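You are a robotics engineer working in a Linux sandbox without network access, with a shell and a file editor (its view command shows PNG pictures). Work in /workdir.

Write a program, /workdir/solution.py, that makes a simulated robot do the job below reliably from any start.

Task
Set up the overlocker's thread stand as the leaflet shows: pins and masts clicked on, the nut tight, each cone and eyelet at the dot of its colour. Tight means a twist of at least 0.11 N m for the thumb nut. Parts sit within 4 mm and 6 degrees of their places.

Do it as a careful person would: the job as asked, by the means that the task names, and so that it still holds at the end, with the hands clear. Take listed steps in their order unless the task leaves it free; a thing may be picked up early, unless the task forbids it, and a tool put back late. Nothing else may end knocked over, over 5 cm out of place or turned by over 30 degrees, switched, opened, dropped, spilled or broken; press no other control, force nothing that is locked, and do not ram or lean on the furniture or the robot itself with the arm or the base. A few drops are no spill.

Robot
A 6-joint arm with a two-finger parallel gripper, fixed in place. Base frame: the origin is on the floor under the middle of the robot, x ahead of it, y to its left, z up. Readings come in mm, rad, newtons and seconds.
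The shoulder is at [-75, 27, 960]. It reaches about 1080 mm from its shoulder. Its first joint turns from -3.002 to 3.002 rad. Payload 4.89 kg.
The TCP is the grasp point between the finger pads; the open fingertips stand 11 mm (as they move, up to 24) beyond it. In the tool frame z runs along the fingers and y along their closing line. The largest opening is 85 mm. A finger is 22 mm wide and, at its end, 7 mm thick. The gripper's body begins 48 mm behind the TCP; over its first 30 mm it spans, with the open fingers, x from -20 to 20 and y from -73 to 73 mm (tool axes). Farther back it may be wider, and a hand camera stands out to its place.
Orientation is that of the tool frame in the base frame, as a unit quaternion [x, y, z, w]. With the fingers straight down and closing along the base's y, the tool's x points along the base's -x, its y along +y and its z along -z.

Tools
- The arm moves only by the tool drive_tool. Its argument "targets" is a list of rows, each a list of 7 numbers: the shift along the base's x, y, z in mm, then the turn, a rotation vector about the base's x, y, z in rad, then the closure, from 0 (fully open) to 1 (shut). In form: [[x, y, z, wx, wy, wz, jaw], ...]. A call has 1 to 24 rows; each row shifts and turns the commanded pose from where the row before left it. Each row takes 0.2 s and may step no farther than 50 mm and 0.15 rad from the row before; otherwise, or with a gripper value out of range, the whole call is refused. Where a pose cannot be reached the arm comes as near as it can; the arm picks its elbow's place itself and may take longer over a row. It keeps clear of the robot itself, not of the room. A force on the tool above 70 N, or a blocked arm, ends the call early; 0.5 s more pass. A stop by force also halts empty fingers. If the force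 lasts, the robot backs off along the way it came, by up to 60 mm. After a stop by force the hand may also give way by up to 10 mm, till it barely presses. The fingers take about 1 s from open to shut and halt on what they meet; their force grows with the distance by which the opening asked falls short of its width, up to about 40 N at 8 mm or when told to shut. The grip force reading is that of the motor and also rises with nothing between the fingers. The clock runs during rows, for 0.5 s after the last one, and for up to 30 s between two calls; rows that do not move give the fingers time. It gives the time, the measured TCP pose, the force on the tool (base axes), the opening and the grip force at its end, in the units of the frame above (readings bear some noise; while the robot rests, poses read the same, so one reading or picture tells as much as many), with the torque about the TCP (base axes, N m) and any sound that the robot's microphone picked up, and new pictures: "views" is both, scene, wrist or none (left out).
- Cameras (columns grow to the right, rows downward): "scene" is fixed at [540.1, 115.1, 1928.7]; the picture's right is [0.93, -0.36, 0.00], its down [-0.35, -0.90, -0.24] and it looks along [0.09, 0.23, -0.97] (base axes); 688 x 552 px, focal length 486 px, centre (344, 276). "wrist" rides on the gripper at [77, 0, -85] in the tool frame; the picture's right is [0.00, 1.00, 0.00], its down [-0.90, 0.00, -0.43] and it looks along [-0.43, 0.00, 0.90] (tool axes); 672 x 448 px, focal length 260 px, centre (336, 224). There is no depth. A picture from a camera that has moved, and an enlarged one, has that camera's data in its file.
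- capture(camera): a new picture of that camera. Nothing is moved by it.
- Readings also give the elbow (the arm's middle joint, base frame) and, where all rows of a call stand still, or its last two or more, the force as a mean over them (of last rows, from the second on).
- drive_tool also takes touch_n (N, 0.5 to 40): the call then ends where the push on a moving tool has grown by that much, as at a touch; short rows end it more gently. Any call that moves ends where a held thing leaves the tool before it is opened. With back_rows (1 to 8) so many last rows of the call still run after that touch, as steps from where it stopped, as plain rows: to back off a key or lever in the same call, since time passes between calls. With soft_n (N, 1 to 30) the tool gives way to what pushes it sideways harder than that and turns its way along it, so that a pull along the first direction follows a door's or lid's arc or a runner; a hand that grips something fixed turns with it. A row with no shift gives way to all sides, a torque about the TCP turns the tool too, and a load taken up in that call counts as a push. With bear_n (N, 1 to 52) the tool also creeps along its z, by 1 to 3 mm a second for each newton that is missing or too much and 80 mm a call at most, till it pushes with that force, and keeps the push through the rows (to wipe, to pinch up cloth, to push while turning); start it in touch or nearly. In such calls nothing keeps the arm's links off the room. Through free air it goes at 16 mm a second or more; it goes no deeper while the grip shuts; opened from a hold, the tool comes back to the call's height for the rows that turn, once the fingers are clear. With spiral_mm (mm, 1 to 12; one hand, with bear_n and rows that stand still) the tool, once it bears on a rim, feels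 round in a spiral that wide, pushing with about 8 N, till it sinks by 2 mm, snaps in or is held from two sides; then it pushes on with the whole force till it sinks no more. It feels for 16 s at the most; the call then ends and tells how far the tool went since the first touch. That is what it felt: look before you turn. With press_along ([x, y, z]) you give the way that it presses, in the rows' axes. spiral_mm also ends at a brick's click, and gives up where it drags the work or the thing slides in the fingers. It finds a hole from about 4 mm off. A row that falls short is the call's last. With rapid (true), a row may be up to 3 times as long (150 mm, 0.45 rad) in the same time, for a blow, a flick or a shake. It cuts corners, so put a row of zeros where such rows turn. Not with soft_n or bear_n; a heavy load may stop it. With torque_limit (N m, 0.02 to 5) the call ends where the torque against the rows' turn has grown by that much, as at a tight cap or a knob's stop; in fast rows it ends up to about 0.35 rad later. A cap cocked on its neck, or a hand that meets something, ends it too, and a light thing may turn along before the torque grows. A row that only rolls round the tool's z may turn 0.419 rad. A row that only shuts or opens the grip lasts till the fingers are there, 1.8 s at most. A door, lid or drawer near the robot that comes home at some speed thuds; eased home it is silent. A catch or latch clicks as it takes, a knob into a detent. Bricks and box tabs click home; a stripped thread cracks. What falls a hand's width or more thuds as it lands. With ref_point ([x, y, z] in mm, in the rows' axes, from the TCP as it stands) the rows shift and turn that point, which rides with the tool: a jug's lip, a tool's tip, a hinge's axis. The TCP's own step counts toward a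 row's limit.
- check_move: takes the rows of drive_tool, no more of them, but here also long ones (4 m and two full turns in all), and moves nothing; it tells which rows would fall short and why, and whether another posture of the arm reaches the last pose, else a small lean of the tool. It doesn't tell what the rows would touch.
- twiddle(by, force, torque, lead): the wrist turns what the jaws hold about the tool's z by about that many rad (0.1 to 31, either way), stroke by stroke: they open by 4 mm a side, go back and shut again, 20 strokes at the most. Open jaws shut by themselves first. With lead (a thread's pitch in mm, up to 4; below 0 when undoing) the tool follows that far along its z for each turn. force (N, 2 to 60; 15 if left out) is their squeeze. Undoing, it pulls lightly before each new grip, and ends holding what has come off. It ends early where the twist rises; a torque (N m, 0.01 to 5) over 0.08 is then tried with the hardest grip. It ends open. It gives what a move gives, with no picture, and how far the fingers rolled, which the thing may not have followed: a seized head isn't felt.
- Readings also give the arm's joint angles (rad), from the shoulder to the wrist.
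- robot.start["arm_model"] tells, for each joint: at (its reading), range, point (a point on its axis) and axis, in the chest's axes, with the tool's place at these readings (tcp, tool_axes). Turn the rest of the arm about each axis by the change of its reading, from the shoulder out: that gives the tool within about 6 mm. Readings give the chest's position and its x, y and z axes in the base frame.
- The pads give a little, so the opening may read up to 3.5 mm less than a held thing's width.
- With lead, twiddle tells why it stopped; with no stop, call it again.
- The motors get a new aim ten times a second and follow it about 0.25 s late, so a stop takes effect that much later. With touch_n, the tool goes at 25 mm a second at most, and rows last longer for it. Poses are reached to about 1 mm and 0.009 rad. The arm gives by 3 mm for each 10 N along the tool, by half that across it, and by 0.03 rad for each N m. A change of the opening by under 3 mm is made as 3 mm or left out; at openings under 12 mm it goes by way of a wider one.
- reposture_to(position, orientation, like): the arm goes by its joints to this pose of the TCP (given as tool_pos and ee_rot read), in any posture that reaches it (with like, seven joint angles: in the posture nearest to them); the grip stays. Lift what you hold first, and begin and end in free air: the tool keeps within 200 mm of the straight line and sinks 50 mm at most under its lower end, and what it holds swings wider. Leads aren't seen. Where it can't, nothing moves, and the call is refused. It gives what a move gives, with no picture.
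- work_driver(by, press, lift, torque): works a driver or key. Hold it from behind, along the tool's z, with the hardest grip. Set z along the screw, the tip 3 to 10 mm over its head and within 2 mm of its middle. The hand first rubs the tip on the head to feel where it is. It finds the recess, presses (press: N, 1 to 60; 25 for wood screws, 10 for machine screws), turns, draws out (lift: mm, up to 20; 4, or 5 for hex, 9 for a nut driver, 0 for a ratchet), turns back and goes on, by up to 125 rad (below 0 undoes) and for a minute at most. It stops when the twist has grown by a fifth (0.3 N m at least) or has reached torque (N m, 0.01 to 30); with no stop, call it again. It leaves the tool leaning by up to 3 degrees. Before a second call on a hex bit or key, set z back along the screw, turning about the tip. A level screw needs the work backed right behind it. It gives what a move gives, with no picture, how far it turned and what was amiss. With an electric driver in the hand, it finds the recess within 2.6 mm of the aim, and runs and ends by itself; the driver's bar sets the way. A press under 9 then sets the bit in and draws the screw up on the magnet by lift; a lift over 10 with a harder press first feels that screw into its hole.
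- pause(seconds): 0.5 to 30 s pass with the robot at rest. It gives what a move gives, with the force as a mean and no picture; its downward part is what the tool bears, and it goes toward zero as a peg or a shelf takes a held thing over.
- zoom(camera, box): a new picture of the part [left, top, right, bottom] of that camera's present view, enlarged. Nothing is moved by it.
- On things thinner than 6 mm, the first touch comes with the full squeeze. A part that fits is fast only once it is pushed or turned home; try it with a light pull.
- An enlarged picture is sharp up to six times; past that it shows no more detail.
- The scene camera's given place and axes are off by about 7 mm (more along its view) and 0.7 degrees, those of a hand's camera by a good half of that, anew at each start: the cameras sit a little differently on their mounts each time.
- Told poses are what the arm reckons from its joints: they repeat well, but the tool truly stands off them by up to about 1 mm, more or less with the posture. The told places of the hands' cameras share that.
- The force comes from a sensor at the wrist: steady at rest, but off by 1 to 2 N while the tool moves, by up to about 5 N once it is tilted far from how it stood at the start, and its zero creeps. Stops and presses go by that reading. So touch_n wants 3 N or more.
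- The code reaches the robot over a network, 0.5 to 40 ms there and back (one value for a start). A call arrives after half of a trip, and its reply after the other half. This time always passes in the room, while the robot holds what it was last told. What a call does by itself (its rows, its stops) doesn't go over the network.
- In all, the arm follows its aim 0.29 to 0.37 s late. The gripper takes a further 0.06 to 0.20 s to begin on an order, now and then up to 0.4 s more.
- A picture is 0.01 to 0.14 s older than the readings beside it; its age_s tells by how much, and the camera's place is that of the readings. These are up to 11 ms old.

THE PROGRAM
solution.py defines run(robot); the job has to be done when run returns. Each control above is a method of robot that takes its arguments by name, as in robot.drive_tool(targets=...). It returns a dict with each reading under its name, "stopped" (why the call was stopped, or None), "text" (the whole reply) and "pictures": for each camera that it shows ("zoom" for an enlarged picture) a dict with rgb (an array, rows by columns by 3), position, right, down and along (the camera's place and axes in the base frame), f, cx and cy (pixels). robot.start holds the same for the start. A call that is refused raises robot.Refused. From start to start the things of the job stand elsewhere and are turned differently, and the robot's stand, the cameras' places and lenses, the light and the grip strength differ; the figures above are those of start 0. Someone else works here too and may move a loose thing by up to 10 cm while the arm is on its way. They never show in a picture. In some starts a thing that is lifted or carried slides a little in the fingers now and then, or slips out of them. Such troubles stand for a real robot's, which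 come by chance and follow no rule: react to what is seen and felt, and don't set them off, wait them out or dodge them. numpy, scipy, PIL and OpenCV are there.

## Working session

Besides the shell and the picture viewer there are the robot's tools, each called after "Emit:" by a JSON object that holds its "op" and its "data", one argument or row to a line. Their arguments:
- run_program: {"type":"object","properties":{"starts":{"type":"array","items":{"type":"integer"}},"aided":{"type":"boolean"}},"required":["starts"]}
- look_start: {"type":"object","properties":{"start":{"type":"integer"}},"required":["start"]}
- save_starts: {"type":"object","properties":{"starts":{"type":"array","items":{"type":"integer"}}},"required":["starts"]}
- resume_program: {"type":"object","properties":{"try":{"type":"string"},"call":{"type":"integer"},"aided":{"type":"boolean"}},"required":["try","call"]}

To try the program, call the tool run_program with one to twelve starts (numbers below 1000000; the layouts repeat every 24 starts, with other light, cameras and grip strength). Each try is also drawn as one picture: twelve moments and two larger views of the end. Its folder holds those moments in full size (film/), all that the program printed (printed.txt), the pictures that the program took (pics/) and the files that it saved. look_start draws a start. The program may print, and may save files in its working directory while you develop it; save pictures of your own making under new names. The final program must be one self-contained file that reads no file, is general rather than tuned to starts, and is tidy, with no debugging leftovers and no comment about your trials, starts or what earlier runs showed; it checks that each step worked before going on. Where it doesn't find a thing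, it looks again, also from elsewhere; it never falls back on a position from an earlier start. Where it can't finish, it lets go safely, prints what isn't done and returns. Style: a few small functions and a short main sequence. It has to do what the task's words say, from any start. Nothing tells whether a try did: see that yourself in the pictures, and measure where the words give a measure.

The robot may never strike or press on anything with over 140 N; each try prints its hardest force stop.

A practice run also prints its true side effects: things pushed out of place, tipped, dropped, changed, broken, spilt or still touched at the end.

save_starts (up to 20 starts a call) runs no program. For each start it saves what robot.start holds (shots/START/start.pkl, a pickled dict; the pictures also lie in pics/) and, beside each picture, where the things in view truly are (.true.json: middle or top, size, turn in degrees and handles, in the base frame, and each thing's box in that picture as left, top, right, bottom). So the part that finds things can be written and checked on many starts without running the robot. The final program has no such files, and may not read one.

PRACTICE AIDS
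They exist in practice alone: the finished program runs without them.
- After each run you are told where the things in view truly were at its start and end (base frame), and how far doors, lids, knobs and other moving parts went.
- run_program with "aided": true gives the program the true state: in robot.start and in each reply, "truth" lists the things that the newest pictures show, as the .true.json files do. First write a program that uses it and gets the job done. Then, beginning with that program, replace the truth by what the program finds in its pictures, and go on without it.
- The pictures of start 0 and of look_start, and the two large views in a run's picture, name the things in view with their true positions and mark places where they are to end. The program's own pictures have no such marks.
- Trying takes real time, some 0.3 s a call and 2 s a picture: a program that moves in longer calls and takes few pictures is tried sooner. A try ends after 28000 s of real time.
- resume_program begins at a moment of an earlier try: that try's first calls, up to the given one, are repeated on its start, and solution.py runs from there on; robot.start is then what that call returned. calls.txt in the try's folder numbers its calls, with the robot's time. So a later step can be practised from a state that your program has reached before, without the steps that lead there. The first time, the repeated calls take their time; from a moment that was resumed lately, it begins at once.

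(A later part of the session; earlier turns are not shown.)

View /tmp/m.png

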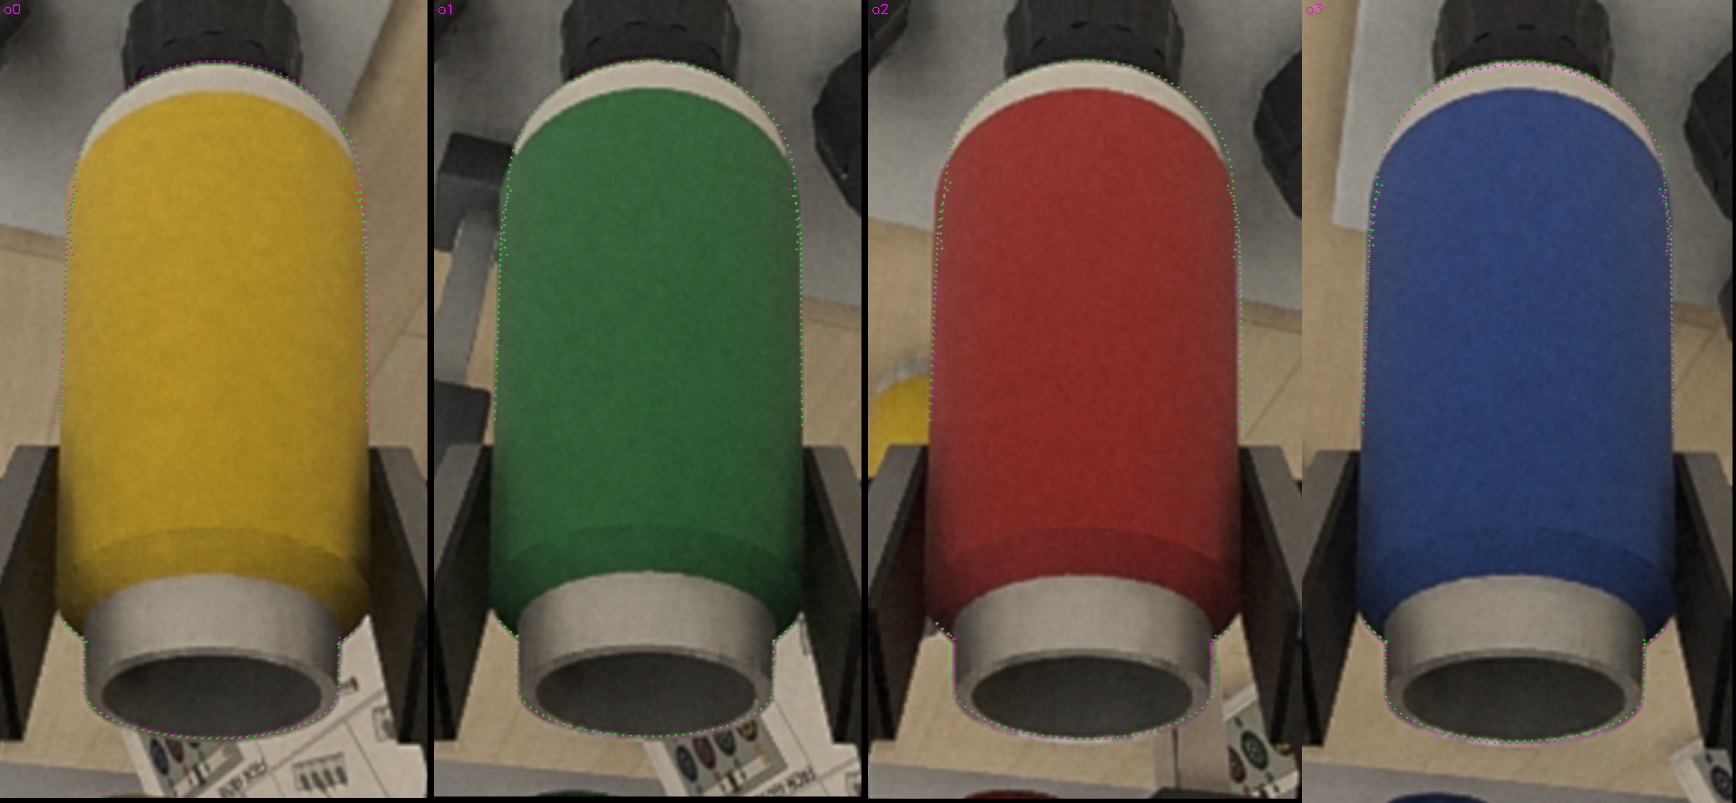

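```bash
cd /workdir && wc -l src/*.py && cat src/a_core.py src/b_vision.py
```

```text
  294 src/a_core.py
  315 src/b_vision.py
   89 src/c_room.py
  245 src/d_plan.py
  121 src/e_arm.py
  382 src/f_job.py
 1446 total
"""Assembles the overlocker's thread stand in the order of its leaflet.

Lengths are in mm and angles in rad; poses are 4 x 4 matrices in the robot's base frame.
"""
from contextlib import suppress
from dataclasses import dataclass, field, replace
from functools import cache, cached_property
from itertools import pairwise, product

import cv2
import numpy as np
from scipy.optimize import least_squares
from scipy.spatial import cKDTree
from scipy.spatial.transform import Rotation

# ---------------------------------------------------------------- geometry

EX, EY, UP = np.eye(3)
DEG = np.pi / 180


class Setback(Exception):
    """A step did not work out and has to be taken up again."""


def dot(a, b):
    return np.einsum("...k,...k", a, b)


def cross(a, b):
    return a[..., [1, 2, 0]] * b[..., [2, 0, 1]] - a[..., [2, 0, 1]] * b[..., [1, 2, 0]]


def norm(v):
    return np.sqrt(dot(v, v))


def unit(v):
    return v / np.maximum(norm(v), 1e-9)[..., None]


def frame(position, axes=np.eye(3)):
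    position = np.asarray(position, float)
    pose = np.zeros(np.broadcast_shapes(position.shape[:-1], axes.shape[:-2]) + (4, 4))
    pose[..., :3, :3], pose[..., :3, 3], pose[..., 3, 3] = axes, position, 1
    return pose


def turn(axis, angle=1.0):
    return frame([0, 0, 0], Rotation.from_rotvec(np.multiply.outer(angle, axis)).as_matrix())


def twist(step):
    """The pose for a shift and a rotation vector, given as six numbers."""
    step = np.asarray(step, float)
    return frame(step[..., :3], Rotation.from_rotvec(step[..., 3:]).as_matrix())


def apply(pose, points):
    return points @ np.swapaxes(pose[..., :3, :3], -1, -2) + pose[..., None, :3, 3]


def between(start, goal):
    """The shift and rotation vector, in base axes, that take one pose to another."""
    spin = Rotation.from_matrix(goal[:3, :3] @ start[:3, :3].T).as_rotvec()
    return np.r_[goal[:3, 3] - start[:3, 3], spin]


def raised(pose, height):
    return frame(np.multiply.outer(height, UP)) @ pose


def segment_distance(points, a, b):
    along = np.clip(dot(points - a, b - a) / dot(b - a, b - a), 0, 1)
    return norm(points - a - along[..., None] * (b - a))


inv = np.linalg.inv

# ---------------------------------------------------------------- the robot

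SHOULDER = np.array([60.0, 0.0, 960.0])
UPPER_ARM, FOREARM, SIDESTEP, WRIST, HAND = 425.0, 392.0, 134.0, 100.0, 242.1
JOINT_LOW = np.array([-1.9, -0.12, 0.15, 0.4, 0.3, -2.95])
JOINT_HIGH = np.array([1.75, 1.9, 2.7, 4.5, 2.84, 2.95])
CAMERA = frame([77, 0, -85]) @ turn(EY, -25.45 * DEG) @ turn(UP, 90 * DEG)
FULL_OPENING = 85.0


def skeleton(joints):
    """The elbow, the three wrist joints and the tool's pose at these joint angles."""
    swivel, shoulder, elbow, pitch, lean, roll = np.moveaxis(joints, -1, 0)[..., None]
    out = np.cos(swivel) * EX + np.sin(swivel) * EY
    left = cross(UP, out)
    bend = SHOULDER + UPPER_ARM * (np.sin(shoulder) * out + np.cos(shoulder) * UP)
    first = bend + FOREARM * (np.sin(shoulder + elbow) * out + np.cos(shoulder + elbow) * UP)
    link = np.cos(pitch - shoulder - elbow) * out + np.sin(pitch - shoulder - elbow) * UP
    z = np.sin(lean) * cross(left, link) + np.cos(lean) * left
    x = -np.cos(roll) * link - np.sin(roll) * cross(z, link)
    second = first + SIDESTEP * left
    third = second + WRIST * link
    return bend, first, second, third, frame(third + HAND * z, np.stack([x, cross(z, x), z], -1))


def joints_for(pose):
    """Joint angles, elbow up, for tool poses; out of reach, the elbow comes out straight."""
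    x, z = pose[..., :3, 0], pose[..., :3, 2]
    wrist = pose[..., :3, 3] - HAND * z - SHOULDER
    swivel = np.arctan2(wrist[..., 1], wrist[..., 0])
    swivel = swivel - np.arcsin(np.minimum(SIDESTEP / norm(wrist[..., :2]), 1))
    out = np.stack([np.cos(swivel), np.sin(swivel), 0 * swivel], -1)
    left = cross(UP, out)
    link = unit(cross(z, left))
    ahead, above = dot(wrist - WRIST * link, out), dot(wrist - WRIST * link, UP)
    stretch = (ahead ** 2 + above ** 2 - UPPER_ARM ** 2 - FOREARM ** 2) / (2 * UPPER_ARM * FOREARM)
    elbow = np.arccos(np.clip(stretch, -1, 1))
    shoulder = np.arctan2(ahead, above)
    shoulder = shoulder - np.arctan2(FOREARM * np.sin(elbow), UPPER_ARM + FOREARM * np.cos(elbow))
    pitch = shoulder + elbow + np.arctan2(link[..., 2], dot(link, out))
    lean = np.arccos(np.clip(dot(z, left), -1, 1))
    roll = np.arctan2(-dot(x, cross(z, link)), -dot(x, link))
    return np.stack([swivel, shoulder, elbow, pitch, lean, roll], -1)


def fingertip(opening):
    """How far the fingertips stand beyond the TCP; their linkage swings them forward as they shut."""
    return np.sqrt(57.15 ** 2 - (opening / 2 - 5.2) ** 2) - 32.8


@cache
def hand_boxes(opening):
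    """Lower and upper corners, in the tool frame, of the fingers, the palm and what is fixed to it."""
    y, z = opening / 2, fingertip(opening)
    finger = np.array([[[-11, y, z - 38], [11, y + 7, z]],
                       [[-8, y + 7, z - 40], [8, y + 14, z - 6]],
                       [[-19, y, -50], [19, y + 30, z - 39]],
                       [[-15, 30, -92], [15, 63 + y / 4, -36]]])
    rest = np.array([[[-20, -44, -96], [20, 44, -47]],
                     [[35, -13, -122], [95, 13, -80]],
                     [[-54, -20, -117], [-31, 20, -79]]])
    return np.concatenate([finger, np.sort(finger * [1, -1, 1], axis=1), rest])


def box_corners(boxes):
    return boxes[:, list(product((0, 1), repeat=3)), [0, 1, 2]]


# ---------------------------------------------------------------- the parts


@dataclass
class Solid:
    """A convex piece of a part: a lower and an upper outline; a flat mark where the two coincide."""
    colour: str
    rims: np.ndarray

    @property
    def corners(self):
        return self.rims.reshape(-1, 3)

    def surface(self, spacing=7.0):
        """Points spread over the sides and the top."""
        loop = np.concatenate([self.rims, self.rims[:, :1]], 1)
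        run = np.r_[0, np.cumsum(norm(np.diff(loop[0], axis=0)))]
        stops = np.linspace(0, run[-1], int(run[-1] / spacing) + 5)
        low, high = (np.stack([np.interp(stops, run, c) for c in rim.T], 1) for rim in loop)
        middle = self.rims[1].mean(0)
        sides = np.linspace(low, high, int(norm(high - low).max() / spacing) + 2)
        top = np.linspace(high, 0 * high + middle, int(norm(high - middle).min() / (2 * spacing)) + 2)
        return np.concatenate([sides, top]).reshape(-1, 3)


def round_solid(colour, z0, z1, r0, r1=None, x=0.0, y=0.0):
    a = np.linspace(0, 2 * np.pi, 48, endpoint=False)
    return Solid(colour, np.array([np.c_[x + r * np.cos(a), y + r * np.sin(a), 0 * a + z]
                                   for r, z in ((r0, z0), (r1 or r0, z1))]))


def box_solid(colour, z0, z1, length, width=None, y=0.0, bevel=0.6):
    a, b = length / 2, (width or length) / 2
    half = np.array([[a, b - bevel], [a - bevel, b], [bevel - a, b], [-a, b - bevel]])
    outline = np.r_[half, -half] + [0, y]
    return Solid(colour, np.array([np.c_[outline, np.full(8, z)] for z in (z0, z1)]))


@dataclass(eq=False)
class Part:
    """A kind of part. Its origin is the middle of its foot and its z runs up its axis."""
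    name: str
    solids: list
    marks: list = field(default_factory=list)
    sides: int = 0            # ways round in which it fits; 0 for any
    rests: tuple = (0,)       # tilts of its axis, in degrees, at which it stays on the table
    grips: tuple = ()         # height on the axis and width, for each place to hold it by
    depth: float = 0.0        # how far it goes on after it first meets its seat
    push: float = 0.0         # N, to send it home
    clicks: bool = False
    lean: float = 60.0        # degrees that the tool may lean while it is put on

    @cached_property
    def points(self):
        return np.concatenate([solid.surface() for solid in self.solids])

    @cached_property
    def boxes(self):
        return np.array([[solid.corners.min(0), solid.corners.max(0)] for solid in self.solids])

    @cached_property
    def middle(self):
        return UP * self.points[:, 2].max() / 2

    @cached_property
    def radius(self):
        return norm(self.points - self.middle).max()

    def resting(self, tilt, level):
        """Its pose at rest on a level, with its middle over the origin."""
        pose = turn(EY, tilt * DEG) @ frame(-self.middle)
        return raised(pose, level - apply(pose, self.points)[:, 2].min())

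    def spins(self, step=15):
        return turn(UP, np.arange(0, 360, 360 / self.sides if self.sides else step) * DEG)


ROW = {"yellow": -117.0, "green": -39.0, "red": 39.0, "blue": 117.0}
PLATE, STUD_Y, POST_Y, DOT_Y = 12.0, -13.0, 51.0, -61.0

BASE = Part("base", [box_solid("white", 0, PLATE, 330, 149.5, bevel=2), box_solid("metal", PLATE, 32, 14, y=POST_Y)]
            + [round_solid("metal", PLATE, 20, 4, x=x, y=STUD_Y) for x in ROW.values()],
            [round_solid(colour, PLATE, PLATE, 9, x=x, y=DOT_Y) for colour, x in ROW.items()], sides=1)
PIN = Part("spool pin", [round_solid("white", 0, 11, 12), round_solid("white", 11, 12, 12, 11),
                         round_solid("white", 12, 64.5, 4), round_solid("white", 64.5, 66, 4, 2.6)],
           rests=(0, 98.5), grips=((40, 8), (50, 8)), depth=8, push=25, clicks=True)
HOLDER = Part("cone holder", [round_solid("black", 0, 31.7, 25.3, 21.3)],
              rests=(0, 97, 180), grips=((17, 50),), depth=54, push=8)
MAST = Part("long mast", [box_solid("black", 0, 24, 31.8, bevel=1), box_solid("metal", 24, 125, 12)],
            sides=4, rests=(0, 95.6), grips=((60, 12), (80, 12), (108, 12), (12, 32)), depth=20, push=28, clicks=True)
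EXTENSION = Part("mast extension", [box_solid("black", 0, 25, 26, bevel=1), box_solid("metal", 25, 83, 12),
                                    box_solid("black", 83, 89, 22), box_solid("metal", 89, 100, 11.6),
                                    round_solid("metal", 100, 112, 2.9)],
                 sides=4, rests=(0, 91.8), grips=((46, 12),), depth=22, push=28, clicks=True)
BAR = Part("guide bar", [box_solid("white", 0, 12, 256, 21.8)]
           + [round_solid(colour, 0, 11.5, 9, x=x, y=-17) for colour, x in ROW.items()],
           [round_solid(colour, 12, 12, 6.6, x=x) for colour, x in ROW.items()]
           + [box_solid("hole", 12, 12, 12.5, bevel=0.1)], sides=1, grips=((6, 22),), depth=11, push=8)
NUT = Part("thumb nut", [round_solid("black", 0, 15.6, 12.4)], rests=(0, 90), grips=((9, 26),), depth=11, push=6, lean=0)
CONES = {colour: Part(f"{colour} cone",
                      [round_solid(colour, 10, 96, 30.5, 21.5), round_solid(colour, 96, 101, 21.5, 17),
                       round_solid("card", 0, 10, 31, 29.5), round_solid("card", 101, 110, 16)],
                      rests=(0, 96.7), grips=((90, 48), (70, 53)), depth=66, push=6) for colour in ROW}


@dataclass(eq=False)
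class Seat:
    """The place of a part on the finished stand, in the base's frame."""
    part: Part
    place: tuple
    entry: tuple = (0, 0, 0)   # from which side the part has to come in


LEAFLET = [[Seat(PIN, (x, STUD_Y, PLATE)) for x in ROW.values()],
           [Seat(HOLDER, (x, STUD_Y, 24)) for x in ROW.values()],
           [Seat(MAST, (0, POST_Y, PLATE))],
           [Seat(EXTENSION, (0, POST_Y, 115))],
           [Seat(BAR, (0, POST_Y, 204))],
           [Seat(NUT, (0, POST_Y, 216))],
           [Seat(CONES[colour], (x, STUD_Y, PLATE), entry=(0, -40, 30)) for colour, x in ROW.items()]]


@dataclass(eq=False)
class Thing:
    """One part in the room."""
    part: Part
    pose: np.ndarray = None   # as last seen; None while it is lost
    seat: Seat = None         # where it has been put on
    setbacks: int = 0

    @property
    def points(self):
        return apply(self.pose, self.part.points)

    @property
    def shapes(self):
        return [apply(self.pose, solid.corners) for solid in self.part.solids]

    @property
    def middle(self):
        return apply(self.pose, self.part.middle)[0]

    @property
    def upright(self):
        return self.pose[2, 2] > 0.9


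# ---------------------------------------------------------------- seeing

# Mean and spread of (brightness, red over blue, green over both), as logarithms and against the wood.
COLOURS = {"wood": ((-0.1, 0.005, 0.0), (0.22, 0.035, 0.018)),
           "white": ((0.08, -0.2, -0.03), (0.25, 0.06, 0.02)),
           "black": ((-0.95, -0.22, -0.04), (0.4, 0.11, 0.035)),
           "red": ((-0.7, 0.75, -0.48), (0.4, 0.25, 0.13)),
           "green": ((-0.8, -0.38, 0.48), (0.4, 0.15, 0.12)),
           "blue": ((-0.7, -1.05, -0.13), (0.4, 0.25, 0.06)),
           "yellow": ((-0.4, 1.05, 0.42), (0.4, 0.3, 0.12)),
           "other": ((-0.4, 0.3, 0.0), (0.7, 0.6, 0.3))}
RECOGNISED, GONE = 0.6, 0.47
USUAL_TABLE_HEIGHT, CLUTTER_HEIGHT = 740.0, 300.0


def blurred(image, sigma):
    return cv2.GaussianBlur(np.float32(image), (0, 0), sigma)


def grown(mask, pixels):
    size = 2 * int(round(pixels)) + 1
    return cv2.dilate(mask, cv2.getStructuringElement(cv2.MORPH_ELLIPSE, (size, size)))


def sample(image, pixels):
    x, y = np.moveaxis(pixels.astype(np.float32), -1, 0)
    return cv2.remap(image, x, y, cv2.INTER_LINEAR, borderMode=cv2.BORDER_REPLICATE)


def fill(mask, pixels, value=1):
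    hull = cv2.convexHull(np.clip(pixels * 16, -1e6, 1e6).astype(np.int32))
    cv2.fillConvexPoly(mask, hull, value, cv2.LINE_8, 4)


def opposed(rgb):
    red, green, blue = cv2.split(rgb)
    return np.dstack([(red + green + blue) / 3, red - blue, green - (red + blue) / 2])


def colour_features(rgb, blur):
    return opposed(np.log(blurred(rgb, blur) + 4))


def gradients(features, blur):
    """Colour gradients along x and y, scaled so that a faint but true edge measures about 1."""
    return [cv2.Sobel(features * np.float32([1, 2.5, 2.5]), -1, *order, scale=blur * 5) for order in ((1, 0), (0, 1))]


def edge_directions(gx, gy):
    """Cosine and sine of twice the angle of each edge, fading to nothing where the edge is weak."""
    return np.dstack([dot(gx, gx) - dot(gy, gy), 2 * dot(gx, gy)]) / (dot(gx, gx) + dot(gy, gy) + 1)[..., None]


@dataclass(eq=False)
class View:
    """A picture with its camera, and a mask of the pixels that something hides."""
    rgb: np.ndarray
    hidden: np.ndarray
    pose: np.ndarray
    f: float
    centre: np.ndarray

    @classmethod
    def of(cls, picture):
        axes = np.array([picture[name] for name in ("right", "down", "along")]).T
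        return cls(picture["rgb"], np.zeros(picture["rgb"].shape[:2], np.uint8), frame(picture["position"], axes),
                   picture["f"], np.array([picture["cx"], picture["cy"]]) - 0.5)

    @cached_property
    def slopes(self):
        light = blurred(self.rgb, 5).mean(-1, keepdims=True) + 4
        return [slope / light for slope in gradients(opposed(blurred(self.rgb, 0.9)), 0.9)]

    def local(self, points):
        return (points - self.pose[:3, 3]) @ self.pose[:3, :3]

    def project(self, points):
        local = self.local(points)
        return self.f * local[..., :2] / np.maximum(local[..., 2:], 1) + self.centre

    def shows(self, pixels):
        inside = ((pixels > 3) & (pixels < np.array(self.hidden.shape[::-1]) - 4)).all(-1)
        return inside & (sample(self.hidden, pixels.reshape(-1, *pixels.shape[-2:])) == 0).reshape(inside.shape)

    def scale(self, point):
        """Pixels for each mm at this point."""
        return self.f / max(self.local(point)[2], 30)

    def cast(self, points, level):
        """Where the rays through these points meet a level."""
        rays = points - self.pose[:3, 3]
        return self.pose[:3, 3] + rays * (level - self.pose[2, 3]) / np.minimum(rays[..., 2:], -1e-3)

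    def without(self, shapes):
        """The same view, with what these convex shapes cover marked as hidden."""
        cover = np.zeros_like(self.hidden)
        for corners in shapes:
            if self.local(corners)[:, 2].min() > 5:
                fill(cover, self.project(corners))
        return replace(self, hidden=self.hidden | grown(cover, 3))

    def around(self, points, margin):
        pixels, size = self.project(points), np.array(self.hidden.shape[::-1])
        low = np.clip(pixels.min(0) - margin, 0, size - 16).astype(int)
        high = np.clip(pixels.max(0) + margin, low + 16, size).astype(int)
        window = np.s_[low[1]:high[1], low[0]:high[0]]
        return replace(self, rgb=self.rgb[window], hidden=self.hidden[window], centre=self.centre - low)


def outline(view, part, pose):
    """Visible points of the part's outline (part frame), their normals in the picture and their weights."""
    solids = part.solids[:1 if part is BASE else None]
    cover = np.zeros_like(view.hidden)
    for solid in solids:
        fill(cover, view.project(apply(pose, solid.corners)))
    found = []
    for solid, is_mark in [(s, False) for s in solids] + [(s, True) for s in part.marks]:
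        pixels = view.project(apply(pose, solid.corners))
        ring = cv2.convexHull(pixels.astype(np.float32), returnPoints=False)[:, 0]
        ring = np.r_[ring, ring[0]]
        run = np.r_[0, np.cumsum(norm(np.diff(pixels[ring], axis=0)))]
        stops = np.linspace(0, run[-1], min(int(run[-1] / (1.0 if is_mark else 2.5)), 200), endpoint=False)
        points = np.stack([np.interp(stops, run, c) for c in solid.corners[ring].T], 1)
        normals = unit(np.diff(pixels[ring], axis=0))[np.searchsorted(run, stops, "right") - 1, ::-1] * [1, -1]
        pixels = view.project(apply(pose, points))
        good = view.shows(pixels) & (is_mark | (sample(cover, (pixels + 2.5 * normals)[None])[0] == 0))
        weight = 1.0 if solid.colour in COLOURS and (is_mark or part is not BASE) else 0.4
        found.append((points[good], normals[good], np.full(good.sum(), weight)))
    return [np.concatenate(column) for column in zip(*found)]


def outline_scores(view, part, pose, trials, blur):
    """How well, up to 1, edges in the picture run along the outline at each of the trial poses."""
    points, normals, weights = outline(view, part, pose)
    if len(points) < 15:
        return np.zeros(len(trials))
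    directions = edge_directions(*gradients(colour_features(view.rgb, blur), blur))
    wanted = np.c_[normals[:, 0] ** 2 - normals[:, 1] ** 2, 2 * normals.prod(1)] * (weights / weights.sum())[:, None]
    return np.einsum("tpk,pk->t", sample(directions, view.project(apply(trials, points))), wanted)


def edge_matches(view, part, pose, reach):
    """For each outline point, the strongest edge within reach (pixels) along its normal."""
    points, normals, weights = outline(view, part, pose)
    if not len(points):
        return points, normals, normals, weights
    line = view.project(apply(pose, points))[:, None] + normals[:, None] * np.linspace(-reach, reach, 33)[:, None]
    gx, gy = (sample(slope, line) for slope in view.slopes)
    strength = norm(gx * normals[:, :1, None] + gy * normals[:, 1:, None])
    peaks = (strength / np.maximum(strength.max(1, keepdims=True), 1e-6)) ** 16
    targets = (line * peaks[..., None]).sum(1) / np.maximum(peaks.sum(1), 1e-6)[:, None]
    return points, normals, targets, weights * np.minimum(strength.max(1) / 2, 1)


def misfit(view, pose, matches):
    points, normals, targets, weights = matches
    return dot(view.project(apply(pose, points)) - targets, normals) * weights


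def locate(view, part, pose, pivot, spread):
    """Fits the part's outline to the picture and returns the pose and its score.

    The part may shift along and turn about the axes of pivot by up to the six numbers in spread.
    """
    scale = view.scale(apply(pose, part.middle)[0])
    spread = np.array(spread, float)
    free = np.flatnonzero(spread)
    travel = spread * ([1] * 3 + [part.radius] * 3)
    view = view.around(apply(pose, part.points), norm(travel) * scale + 15)
    grid = max(1.0, 1.5 / scale, (np.prod(2 * travel[free]) / 3000) ** (1 / len(free)))
    steps = np.array(list(product(*(np.arange(-n, n + 1) * s / max(n, 1) for s, n in zip(spread, travel // grid)))))

    def moved(step):
        return pivot @ twist(step) @ inv(pivot) @ pose

    def residuals(values, matches):
        step[free] = values
        return np.r_[misfit(view, moved(step), matches), values / spread[free] * np.sqrt(len(matches[0]) + 1) / 6]

    scores = outline_scores(view, part, pose, moved(steps), max(1.0, 0.4 * grid * scale))
    step = steps[np.argmax(scores - 0.03 * norm(steps[:, free] / spread[free]))]
    for reach in np.maximum(np.array([1.5, 1.0, 0.5]) * grid * scale, 2.2):
        step[free] = least_squares(residuals, step[free], args=(edge_matches(view, part, moved(step), reach),),
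                                   loss="cauchy", f_scale=reach / 4, x_scale=spread[free], max_nfev=15).x
    pose = moved(step)
    return pose, outline_scores(view, part, pose, pose[None], max(1.0, 0.35 * scale))[0]


class Ground:
    """A picture laid out on the table's level: each cell's likelihood of each colour, and its edges."""
    CELL = 1.5

    def __init__(self, view, level, low, high, wood):
        self.view, self.level, self.corner = view, level, low[:2]
        columns, rows = ((high - low)[:2] / self.CELL).astype(int)
        places = self.place(np.stack(np.meshgrid(np.arange(columns), np.arange(rows)), -1))
        pixels = view.project(places)
        self.seen = view.shows(pixels) & (unit(view.pose[:3, 3] - places)[..., 2] > 0.55)
        features = blurred(sample(colour_features(view.rgb, 0.7), pixels), 0.6)
        relative = features - self.wood_field(features, np.float32(wood))
        odds = [np.exp(-dot(off, off) / 2) / np.sqrt(np.prod(spread, dtype=np.float32)) + 1e-12
                for mean, spread in COLOURS.values() for off in [(relative - np.float32(mean)) / np.float32(spread)]]
        self.colours = dict(zip(COLOURS, odds / sum(odds)))
        self.brightness = relative[..., 0]
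        self.wood = self.seen & (self.colours["wood"] > 0.5)
        self.edges = edge_directions(*gradients(blurred(features, 0.6), 0.8))
        self.blank(~self.seen)

    def wood_field(self, features, wood):
        """The colour that bare wood has at each cell, under the light that falls there."""
        coarse, seen = features[::8, ::8], self.seen[::8, ::8]
        alike = seen & (abs(coarse - wood)[..., 1:] < (0.09, 0.05)).all(-1)
        local = np.median(coarse[alike], 0) if alike.sum() > 20 else wood
        for _ in range(6):
            bare = (seen & (abs(coarse - local) < (0.35, 0.05, 0.03)).all(-1))[..., None]
            spread = blurred(np.dstack([coarse * bare, bare]), 4)
            local = (spread[..., :3] + 0.02 * local) / (spread[..., 3:] + 0.02)
        return cv2.resize(local, features.shape[1::-1])

    def place(self, cells):
        return np.concatenate([self.corner + self.CELL * cells, np.full(cells.shape[:-1] + (1,), self.level)], -1)

    def cells(self, points):
        return (self.view.cast(points, self.level)[..., :2] - self.corner) / self.CELL

    def mask(self, shapes, margin=0.0):
        mask = np.zeros(self.seen.shape, np.uint8)
        for corners in shapes:
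            fill(mask, self.cells(corners))
        return grown(mask, margin / self.CELL) > 0

    def share_seen(self, thing):
        cells = self.cells(thing.points)
        inside = ((cells > 20) & (cells < np.array(self.seen.shape[::-1]) - 20)).all(1)
        return (inside * sample(np.float32(self.seen), cells[None])[0]).mean()

    def blank(self, mask):
        """Lets these cells speak neither for nor against any part."""
        for likelihood in self.colours.values():
            likelihood[mask] = 0.45
        self.edges[mask], self.seen[mask] = 0, False

    def explain(self, thing):
        """Takes a known thing out of the search; the base's plate then counts as bare ground."""
        shapes = thing.shapes
        if thing.part is BASE:
            plate = self.mask(shapes[:1], 3) & self.seen
            if plate.any():
                plain = np.exp(-((self.brightness - np.median(self.brightness[plate])) / 0.12) ** 2) * plate
                self.colours["wood"] += self.colours["white"] * plain
                self.colours["white"] *= 1 - plain
            shapes = shapes[1:] + [apply(thing.pose, mark.corners) for mark in BASE.marks]
        self.blank(self.mask(shapes, 2))

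    def match(self, part, pose, reach):
        """Slides the part's silhouette up to reach (mm) from a pose; returns the best score and pose."""
        shapes = [(solid.colour, apply(pose, solid.corners)) for solid in part.solids]
        shapes.sort(key=lambda shape: -norm(shape[1].mean(0) - self.view.pose[:3, 3]) * (not part.marks))
        shapes += [(mark.colour, apply(pose, mark.corners)) for mark in part.marks]
        layers = [(colour, self.cells(corners)) for colour, corners in shapes]
        every = np.concatenate([cells for _, cells in layers])
        low, slack = np.floor(every.min(0)).astype(int) - 5, int(reach / self.CELL)
        high = np.ceil(every.max(0)).astype(int) + 5
        if (low < slack).any() or (high + slack > self.seen.shape[::-1]).any():
            return 0.0, pose
        names = list(dict.fromkeys(colour for colour, _ in layers))
        labels = np.zeros((high - low)[::-1], np.uint8)
        for colour, cells in layers:
            fill(labels, cells - low, names.index(colour) + 1)
        body = np.uint8(labels > 0)
        masks = {name: labels == k + 1 for k, name in enumerate(names) if name in COLOURS}
        masks["wood"] = grown(body, 4) > grown(body, 1)
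        gx, gy = (cv2.Sobel(blurred(body, 0.6), -1, *order) for order in ((1, 0), (0, 1)))
        window = np.s_[low[1] - slack:high[1] + slack, low[0] - slack:high[0] + slack]
        edges = np.dstack([gx * gx - gy * gy, 2 * gx * gy]) / ((gx * gx + gy * gy).sum() + 1e-6)
        score = 0.45 * cv2.matchTemplate(self.edges[window], np.float32(edges), cv2.TM_CCORR)
        for name, mask in masks.items():
            template = np.float32(mask / max(mask.sum(), 1))
            score += 0.55 / len(masks) * cv2.matchTemplate(self.colours[name][window], template, cv2.TM_CCORR)
        _, best, _, cell = cv2.minMaxLoc(score)
        return best, frame(np.r_[(np.array(cell) - slack) * self.CELL, 0]) @ pose

    def follow(self, part, pose, degrees):
        """Like match, but the part may also have turned a little on the table."""
        pivot = frame(apply(pose, part.middle)[0])
        turns = np.linspace(-degrees, degrees, 7) * DEG if part.sides or abs(pose[2, 2]) < 0.9 else [0.0]
        tries = [self.match(part, pivot @ turn(UP, angle) @ inv(pivot) @ pose, 24) for angle in turns]
        return self.match(part, max(tries, key=lambda t: t[0])[1], 5)

    def seeds(self, solid):
        """The middles of those patches, amid wood, that have about the colour and girth of a solid."""
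        depth = blurred(cv2.distanceTransform(np.uint8(self.colours[solid.colour] > 0.5), cv2.DIST_L2, 5), 1.5)
        depth, girth = depth * self.CELL, np.ptp(solid.corners[:, 0]) / 2
        peaks = (depth >= grown(depth, 6)) & (depth > 0.3 * girth) & (depth < 1.7 * girth + 4)
        company = cv2.blur(np.where(self.seen, self.colours["wood"], 1), (80, 80))
        return self.place(cv2.connectedComponentsWithStats(np.uint8(peaks & (company > 0.25)))[3][1:])

    def search(self, part, level_at):
        """Scores and poses of the part at rest, the best one for each patch of its colour."""
        anchor = part.marks[2] if part.marks else part.solids[0]
        found = []
        for seed, tilt in product(self.seeds(anchor), part.rests):
            rest = part.resting(tilt, level_at(seed))
            spot = apply(rest, anchor.corners.mean(0))[0]
            pivot, rest = frame(self.view.cast(seed, spot[2]) * [1, 1, 0]), frame(spot * [-1, -1, 0]) @ rest
            step = 5 if part.marks else 12
            span = 360 if tilt % 180 else 360 / part.sides if part.sides else 1
            trial = cache(lambda yaw: self.match(part, pivot @ turn(UP, yaw * DEG) @ rest, 0.2 * part.radius + 8))
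            yaw = max(np.arange(0, span, step), key=lambda yaw: trial(yaw)[0])
            if trial(yaw)[0] > 0.4:
                score, pose = self.follow(part, trial(yaw)[1], step / 2)
                found.append((score - 0.03 * (tilt > 0), pose))
        return found
```

```bash
cd /workdir && cat src/c_room.py src/d_plan.py
```

```text
class Room:
    """What is known of the table and of the things on it."""

    def __init__(self, scene):
        height, width = scene.rgb.shape[:2]
        middle = colour_features(scene.rgb[height // 4:-height // 4, width // 4:-width // 4], 2)
        self.wood = np.median(middle, (0, 1))
        self.level = USUAL_TABLE_HEIGHT
        self.centre = scene.cast(scene.pose[:3, 3] + scene.pose[:3, 2], self.level)
        self.scene_fix = np.eye(4)
        self.clutter = self.spots = np.zeros((0, 3))
        self.base = Thing(BASE)
        self.things = [Thing(seat.part) for step in LEAFLET for seat in step]

    @property
    def known(self):
        return [thing for thing in [self.base] + self.things if thing.pose is not None]

    def seat_pose(self, seat):
        return self.base.pose @ frame(seat.place)

    def is_filled(self, seat):
        return any(thing.seat is seat for thing in self.things)

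    def move_base(self, pose):
        self.base.pose = pose
        for thing in self.things:
            if thing.seat:
                thing.pose = self.seat_pose(thing.seat)

    def level_at(self, point):
        on_plate = self.base.pose is not None and (abs(apply(inv(self.base.pose), point)[0, :2]) < (165, 75)).all()
        return self.level + PLATE * on_plate

    def ground(self, view):
        reach = min(1.5 * (view.pose[2, 3] - self.level) + 220, 1000)
        centre = self.centre if reach == 1000 else view.pose[:3, 3]
        return Ground(view, self.level, centre - reach, centre + reach, self.wood)

    def find_base(self, ground):
        """Keeps the base's pose where the picture bears it out, else looks for it anew."""
        if self.base.pose is not None:
            score, pose = ground.follow(BASE, self.base.pose, 3)
            if score > RECOGNISED - 0.1 and norm(apply(pose, BASE.points) - self.base.points).max() < 12:
                return
        score, pose = max(ground.search(BASE, lambda point: self.level), key=lambda t: t[0], default=(0, None))
        if score > RECOGNISED:
            self.move_base(locate(ground.view, BASE, pose, pose, [4, 4, 0, 0, 0, 0.03])[0])
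        elif self.base.pose is None:
            raise Setback("the base is not in sight")

    def recognise(self, ground):
        """Brings the things that a picture shows up to date, and looks for those that are lost."""
        if ground.share_seen(self.base) > 0.8:
            self.find_base(ground)
        for thing in sorted(self.known, key=lambda thing: (thing is not self.base, -thing.points[:, 2].max())):
            if thing is not self.base and not thing.seat and ground.share_seen(thing) > 0.85:
                score, pose = ground.follow(thing.part, thing.pose, 6)
                print(f"   follow {thing.part.name} {score:.2f} {pose[:2, 3] - thing.pose[:2, 3]}") if score < .68 else 0  #DEV
                thing.pose = pose if score > RECOGNISED else thing.pose if score > GONE else None
            if thing.pose is not None:
                ground.explain(thing)
        for kinds in (CONES.values(), [BAR, HOLDER], [MAST, EXTENSION, NUT], [PIN]):
            lost = [thing for thing in self.things if thing.pose is None and thing.part in kinds]
            found = [(score, pose, part) for part in kinds if any(thing.part is part for thing in lost)
                     for score, pose in ground.search(part, self.level_at)]
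            for _, pose, part in sorted(found, key=lambda t: -t[0] - t[2].radius / 400):
                thing = next((thing for thing in lost if thing.part is part and thing.pose is None), None)
                if thing and ground.share_seen(Thing(part, pose)) > 0.6 and ground.match(part, pose, 3)[0] > RECOGNISED:
                    thing.pose = pose
                    print(f"   found {part.name} {_:.2f} {thing.middle} {pose[2, 2]:.1f}")  #DEV
                    ground.explain(thing)

    def map_table(self, ground):
        """Notes the free spots of the table, and as clutter all that borders it but its front edge."""
        bare = np.uint8(ground.wood | ground.mask([shape for thing in self.known for shape in thing.shapes], 12))
        bare = cv2.morphologyEx(bare, cv2.MORPH_OPEN, np.ones((5, 5)))
        border = max(cv2.findContours(bare, cv2.RETR_EXTERNAL, cv2.CHAIN_APPROX_NONE)[0], key=cv2.contourArea)
        top, hull = np.zeros_like(bare), np.zeros_like(bare)
        cv2.fillPoly(top, [border], 1)
        fill(hull, border[:, 0])
        rim = ground.place(border[::9, 0])
        inward = rim + 45 * unit((SHOULDER - rim) * [1, 1, 0])
        rim = rim[sample(hull, ground.cells(inward)[None])[0] > 0]
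        self.clutter = (rim[:, None] + np.arange(10, CLUTTER_HEIGHT, 25)[:, None] * UP).reshape(-1, 3)
        inside = cv2.distanceTransform(top, cv2.DIST_L2, 5) * ground.CELL > 75
        self.spots = ground.place(np.argwhere(inside[::14, ::14])[:, ::-1] * 14)


# ---------------------------------------------------------------- planning

TIP_GAP, TIGHT, ROOMY = 1.8, 3.0, 25.0   # gaps: of fingertips over the table, the least elsewhere, on the way
STRADDLE, RELEASE = 18.0, 12.0           # how much wider than a thing the fingers are before and after holding it
MOST_LEAN = 75.0                         # degrees from straight down
HOVER = 16.0                             # how far over its seat a part is looked at


def gap(pose, boxes, points, rounded=False):
    """The distance, up to ROOMY, between a cloud of points and boxes, or cylinders, that ride on a pose."""
    local = pose[:3, :3].T @ points.T - (pose[:3, 3] @ pose[:3, :3])[:, None]
    if rounded:
        local[0], local[1] = np.sqrt(local[0] ** 2 + local[1] ** 2), 0
    low, high = boxes[:, 0, :, None], boxes[:, 1, :, None]
    local = local[:, ((local > low.min(0) - ROOMY) & (local < high.max(0) + ROOMY)).all(0)]
    outside = np.maximum(np.maximum(low - local, local - high), 0)
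    return np.sqrt((outside ** 2).sum(1).min(initial=ROOMY ** 2))


def posture_cost(joints):
    """Grows with the tool's lean and toward the ends of the joints' travel; infinite beyond them."""
    lean = np.arccos(np.clip(-skeleton(joints)[-1][..., 2, 2], -1, 1)) / DEG
    margin = np.minimum(joints - JOINT_LOW, JOINT_HIGH - joints)
    cost = lean ** 2 / 80 + (np.maximum(0.3 - margin, 0) * [0, 0, 90, 30, 30, 20]).sum(-1) + abs(joints[..., 5])
    return np.where((margin > 0).all(-1), cost, np.inf)


def cheapest(costs, surcharge):
    """The least total and its index; the costly surcharge is only worked out where it can matter."""
    best = np.inf, None
    for index in np.argsort(costs):
        if costs[index] >= best[0]:
            break
        best = min(best, (costs[index] + surcharge(index), index), key=lambda t: t[0])
    return best


class Obstacles:
    """The clutter and the things that the arm has to stay clear of."""

    def __init__(self, room, without=None):
        self.level = room.level
        self.points = np.concatenate([room.clutter, [[0, 0, 0]]] + [t.points for t in room.known if t is not without])
        self.tree = cKDTree(self.points)
        self.above = cache(lambda floor: self.points[self.points[:, 2] > floor + 0.5])

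    def clearance(self, joints, opening, floor=None, load=None):
        """The least gap round the arm, its hand and its load; the fingertips may come down to a floor."""
        bend, first, second, third, tool = skeleton(joints)
        limbs = np.linspace([bend, first, second, third], [first, second, third, tool[:3, 3] - 115 * tool[:3, 2]], 16)
        limb_gaps = np.minimum(self.tree.query(limbs, distance_upper_bound=80)[0], limbs[..., 2] - self.level)
        boxes = hand_boxes(opening)
        corners = apply(tool, box_corners(boxes))
        heights = corners[..., 2].min(1) - (floor or self.level)
        if floor:
            fingers = boxes[:, 1, 2] > 0
            heights[fingers] = np.where(heights[fingers] > 1, ROOMY, 0)
        gaps = [(limb_gaps - [50, 48, 45, 40]).min(), heights.min(), segment_distance(corners, bend, first).min() - 42,
                gap(tool, boxes, self.above(round(floor or self.level, 1)))]
        if load:
            part, pose = load[0], tool @ load[1]
            gaps += [gap(pose, part.boxes, self.points, rounded=not part.sides),
                     apply(pose, part.points)[:, 2].min() - self.level]
        return min(gaps)

    def crowding(self, tool, openings, rise, floor):
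        """The cost of working at a pose that the tool comes straight down to from rise above."""
        joints = joints_for(raised(tool, np.linspace(0, rise, int(rise / 22) + 2)))
        if np.isinf(posture_cost(joints)).any():
            return np.inf
        least = 15.0
        for step, opening in [(joints[0], openings[0])] + [(step, openings[1]) for step in joints]:
            least = min(least, self.clearance(step, opening, floor))
            if least < TIGHT:
                return np.inf
        return (15 - least) ** 2 / 3

    def route(self, start, goal, opening, load=None):
        """Legs of joint angles from start to goal, over the lowest arch that leaves room enough."""
        def lifted(joints, height):
            _, first, _, _, tool = skeleton(joints)
            angle = max(self.level + height - tool[2, 3], 0) / max(norm((first - SHOULDER)[:2]), 400)
            shoulder = np.clip(joints[1] - JOINT_LOW[1], 0, angle)
            elbow = angle - shoulder
            return joints - [0, shoulder, elbow, shoulder + elbow, 0, 0]

        clearance = cache(lambda *joints: self.clearance(np.array(joints), opening, load=load))
        ends = [0.7 * min(clearance(*joints), ROOMY) for joints in (start, goal)]
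        best = -np.inf, None, None
        for height in (0, 90, 130, 170, 220, 280, 340, 420):
            stops = [start, lifted(start, height), lifted(goal, height), goal]
            legs = [np.linspace(a, b, 5 * int(abs(b - a) @ [35, 35, 25, 14, 12, 5] + 1) + 1) for a, b in pairwise(stops)]
            least = np.array([min(clearance(*joints) for joints in leg[::5]) for leg in legs])
            spare = min(least - [ends[0], min(ends) if height == 0 and len(legs[1]) < 25 else ROOMY - 2, ends[1]])
            best = max(best, (spare - height / 200, least.min(), legs), key=lambda t: t[0])
            if spare >= 0:
                return legs
        print(f"   route spare={best[0]:.0f} least {best[1]:.0f} ends={np.array(ends)}")  #DEV
        if best[1] < min(TIGHT, ends[0]):
            raise Setback("the arm finds no clear way")
        return best[2]


def viewpoints(target, leans, distances):
    """Tool poses from which the hand's camera has the target in plain sight, past the fingers."""
    sight = unit(np.array([-0.18, 0, 1]))
    return np.array([frame(target) @ turn(UP, yaw * DEG) @ turn(EY, (180 + lean) * DEG)
                     @ frame(-CAMERA[:3, 3] - distance * sight)
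                     for yaw, lean, distance in product(range(0, 360, 20), leans, distances)])


@dataclass
class Move:
    """How a thing is taken and where it is put."""
    cost: float
    pick: np.ndarray      # the tool's pose as it takes the thing
    grasp: np.ndarray     # the tool's pose in the thing's frame
    width: float
    askew: float          # how much wider the thing may be for not lying square to the fingers
    goal: np.ndarray = None
    seat: Seat = None


@dataclass
class Goals:
    """Poses in which a thing may be put, each with a cost."""
    poses: np.ndarray
    costs: np.ndarray
    depth: float = 0.0
    lean: float = MOST_LEAN


def rise_over(tool, opening, points):
    """How far the tool has to go up for its fingertips to be above these points."""
    return points[:, 2].max() - apply(tool, box_corners(hand_boxes(opening)))[..., 2].min() + 14


def grasps(thing, skews, rolls):
    """Ways to take a thing off the table, with the hand square to it but for a skew and a roll in degrees."""
    part, floor = thing.part, thing.points[:, 2].min()
    sides = turn(UP, np.array([0, np.pi])) if part.sides == 1 else [np.eye(4)]
    poses = [pose for pose in thing.pose @ part.spins() if abs(pose[2, 1]) < 0.12]
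    for (rank, (height, width)), side, pose, skew, roll in product(enumerate(part.grips), sides, poses, skews, rolls):
        station, askew = frame([0, 0, height]) @ side, 0.5 * (abs(skew) + abs(roll))
        pivot, tip = frame((pose @ station)[:3, 3]), fingertip(width)
        squared = pivot @ turn(UP, skew * DEG) @ inv(pivot) @ pose @ turn(UP, roll * DEG)
        depth = pivot[2, 3] - floor - TIP_GAP - np.sin(abs(roll) * DEG) * ((width + askew + STRADDLE) / 2 + 7)
        for pitched in station @ turn(EY, np.arange(0, 360, 5) * DEG):
            up = (squared @ pitched)[2, :3]
            if up[2] < -np.cos(MOST_LEAN * DEG) and depth > 3:
                centre, lowest = np.array([0, 0, tip - 16]), np.array([-11 * np.clip(6 * up[0], -1, 1), 0, tip])
                grasp = pitched @ frame(max(1 - depth / dot(centre - lowest, up), 0) * (centre - lowest) - centre)
                yield Move(6 * rank + 5 * askew, squared @ grasp, grasp, width, askew)


def best_goal(obstacles, part, grasp, width, goals):
    """The cost and the pose of the goal to which a part, so grasped, is best brought."""
    tools = goals.poses @ grasp
    costs = goals.costs + posture_cost(joints_for(tools))
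    costs[(tools[:, 2, 2] > -np.cos((goals.lean + 1) * DEG)) | (abs(tools[:, 2, 1]) > 0.12)] = np.inf

    def crowding(k):
        points = apply(goals.poses[k], part.points)
        rise = max(rise_over(tools[k], width, points), goals.depth + HOVER)
        return obstacles.crowding(tools[k], (width, width + RELEASE), rise, points[:, 2].min())

    cost, k = cheapest(costs, crowding)
    return cost, None if k is None else goals.poses[k]


def plan_move(room, thing, goals, skews=(0,), rolls=(0,)):
    """The best way to take a thing to one of the goals, or None."""
    part, obstacles, points = thing.part, Obstacles(room, without=thing), thing.points
    moves, endings = list(grasps(thing, skews, rolls)), {}

    def ending(move):
        key = move.grasp.round(1).tobytes()
        if key not in endings:
            fits = all(gap(move.grasp, hand_boxes(move.width + spare), part.points) > 1 for spare in (5, STRADDLE))
            endings[key] = best_goal(obstacles, part, move.grasp, move.width, goals) if fits else (np.inf, None)
        return endings[key]

    def surcharge(k):
        move = moves[k]
        opening = move.width + move.askew + STRADDLE
        if gap(move.pick, hand_boxes(opening), points) < 1:
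            return np.inf
        rise = rise_over(move.pick, opening, points)
        cost = obstacles.crowding(move.pick, (move.width, opening), rise, points[:, 2].min())
        return cost if np.isinf(cost) else cost + ending(move)[0]

    picks = np.array([move.pick for move in moves]).reshape(-1, 4, 4)
    cost, k = cheapest([move.cost for move in moves] + posture_cost(joints_for(picks)), surcharge)
    return None if k is None else replace(moves[k], cost=cost, goal=ending(moves[k])[1])


def free_spots(room, thing, tilt):
    """Goals at which a thing can rest with room round it and within easy reach."""
    rest = thing.part.resting(tilt, 0)
    spots = room.spots * [1, 1, 0] + room.level * UP
    spare = cKDTree(Obstacles(room, without=thing).points[:, :2]).query(spots[:, :2])[0]
    spare -= norm(apply(rest, thing.part.points)[:, :2]).max()
    costs = (norm(spots - thing.middle) / 20 + np.maximum(75 - spare, 0)
             + np.maximum(abs(norm((spots - SHOULDER)[:, :2]) - 620) - 90, 0) / 4)
    costs[spare < 25] = np.inf
    chosen = []
    while len(chosen) < 8 and np.isfinite(costs.min()):
        chosen.append((spots[costs.argmin()], costs.min()))
        costs[norm(spots - chosen[-1][0]) < 60] = np.inf
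    if not chosen:
        raise Setback("the table has no free spot")
    sides = turn(UP, np.array([0, np.pi] if tilt % 180 else [0.0]))
    turns = (turn(UP, np.arange(0, 360, 20) * DEG)[:, None] @ rest @ sides).reshape(-1, 4, 4)
    return Goals(np.concatenate([frame(spot) @ turns for spot, _ in chosen]),
                 np.repeat([cost for _, cost in chosen], len(turns)))


def places_to_lay(room, thing):
    """Goals at which a thing lies so that a leaning hand has room to stand it up from there."""
    goals, obstacles = free_spots(room, thing, thing.part.rests[1]), Obstacles(room, without=thing)
    for k, pose in enumerate(goals.poses):
        heading = np.arctan2(pose[1, 2], pose[0, 2])
        tool = frame(apply(pose, thing.part.middle)[0] + 22 * UP) @ turn(UP, heading) @ turn(EY, 230 * DEG)
        joints = joints_for(tool)
        roomy = np.isfinite(posture_cost(joints)) and obstacles.clearance(joints, 40, room.level) > 12
        goals.costs[k] += 140 if roomy else np.inf
    return goals


def plan(room, thing, seat):
    """The next move of a thing: to its seat, else upright within easy reach, else to lie where it can be stood up."""
    part = thing.part
    poses = room.seat_pose(seat) @ part.spins()
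    move = thing.upright and plan_move(room, thing, Goals(poses, np.zeros(len(poses)), part.depth, part.lean))
    if move:
        return replace(move, seat=seat)
    move = plan_move(room, thing, free_spots(room, thing, 0))
    if (not move or move.cost > 160) and not thing.upright:
        goals = places_to_lay(room, thing)
        moves = filter(None, [move, plan_move(room, thing, goals)])
        move = min(moves, key=lambda move: move.cost, default=None)
        move = move or plan_move(room, thing, goals, (0, -12, 12, -24, 24), (0, -10, 10, -20, 20))
    return move and replace(move, cost=move.cost + 200)
```

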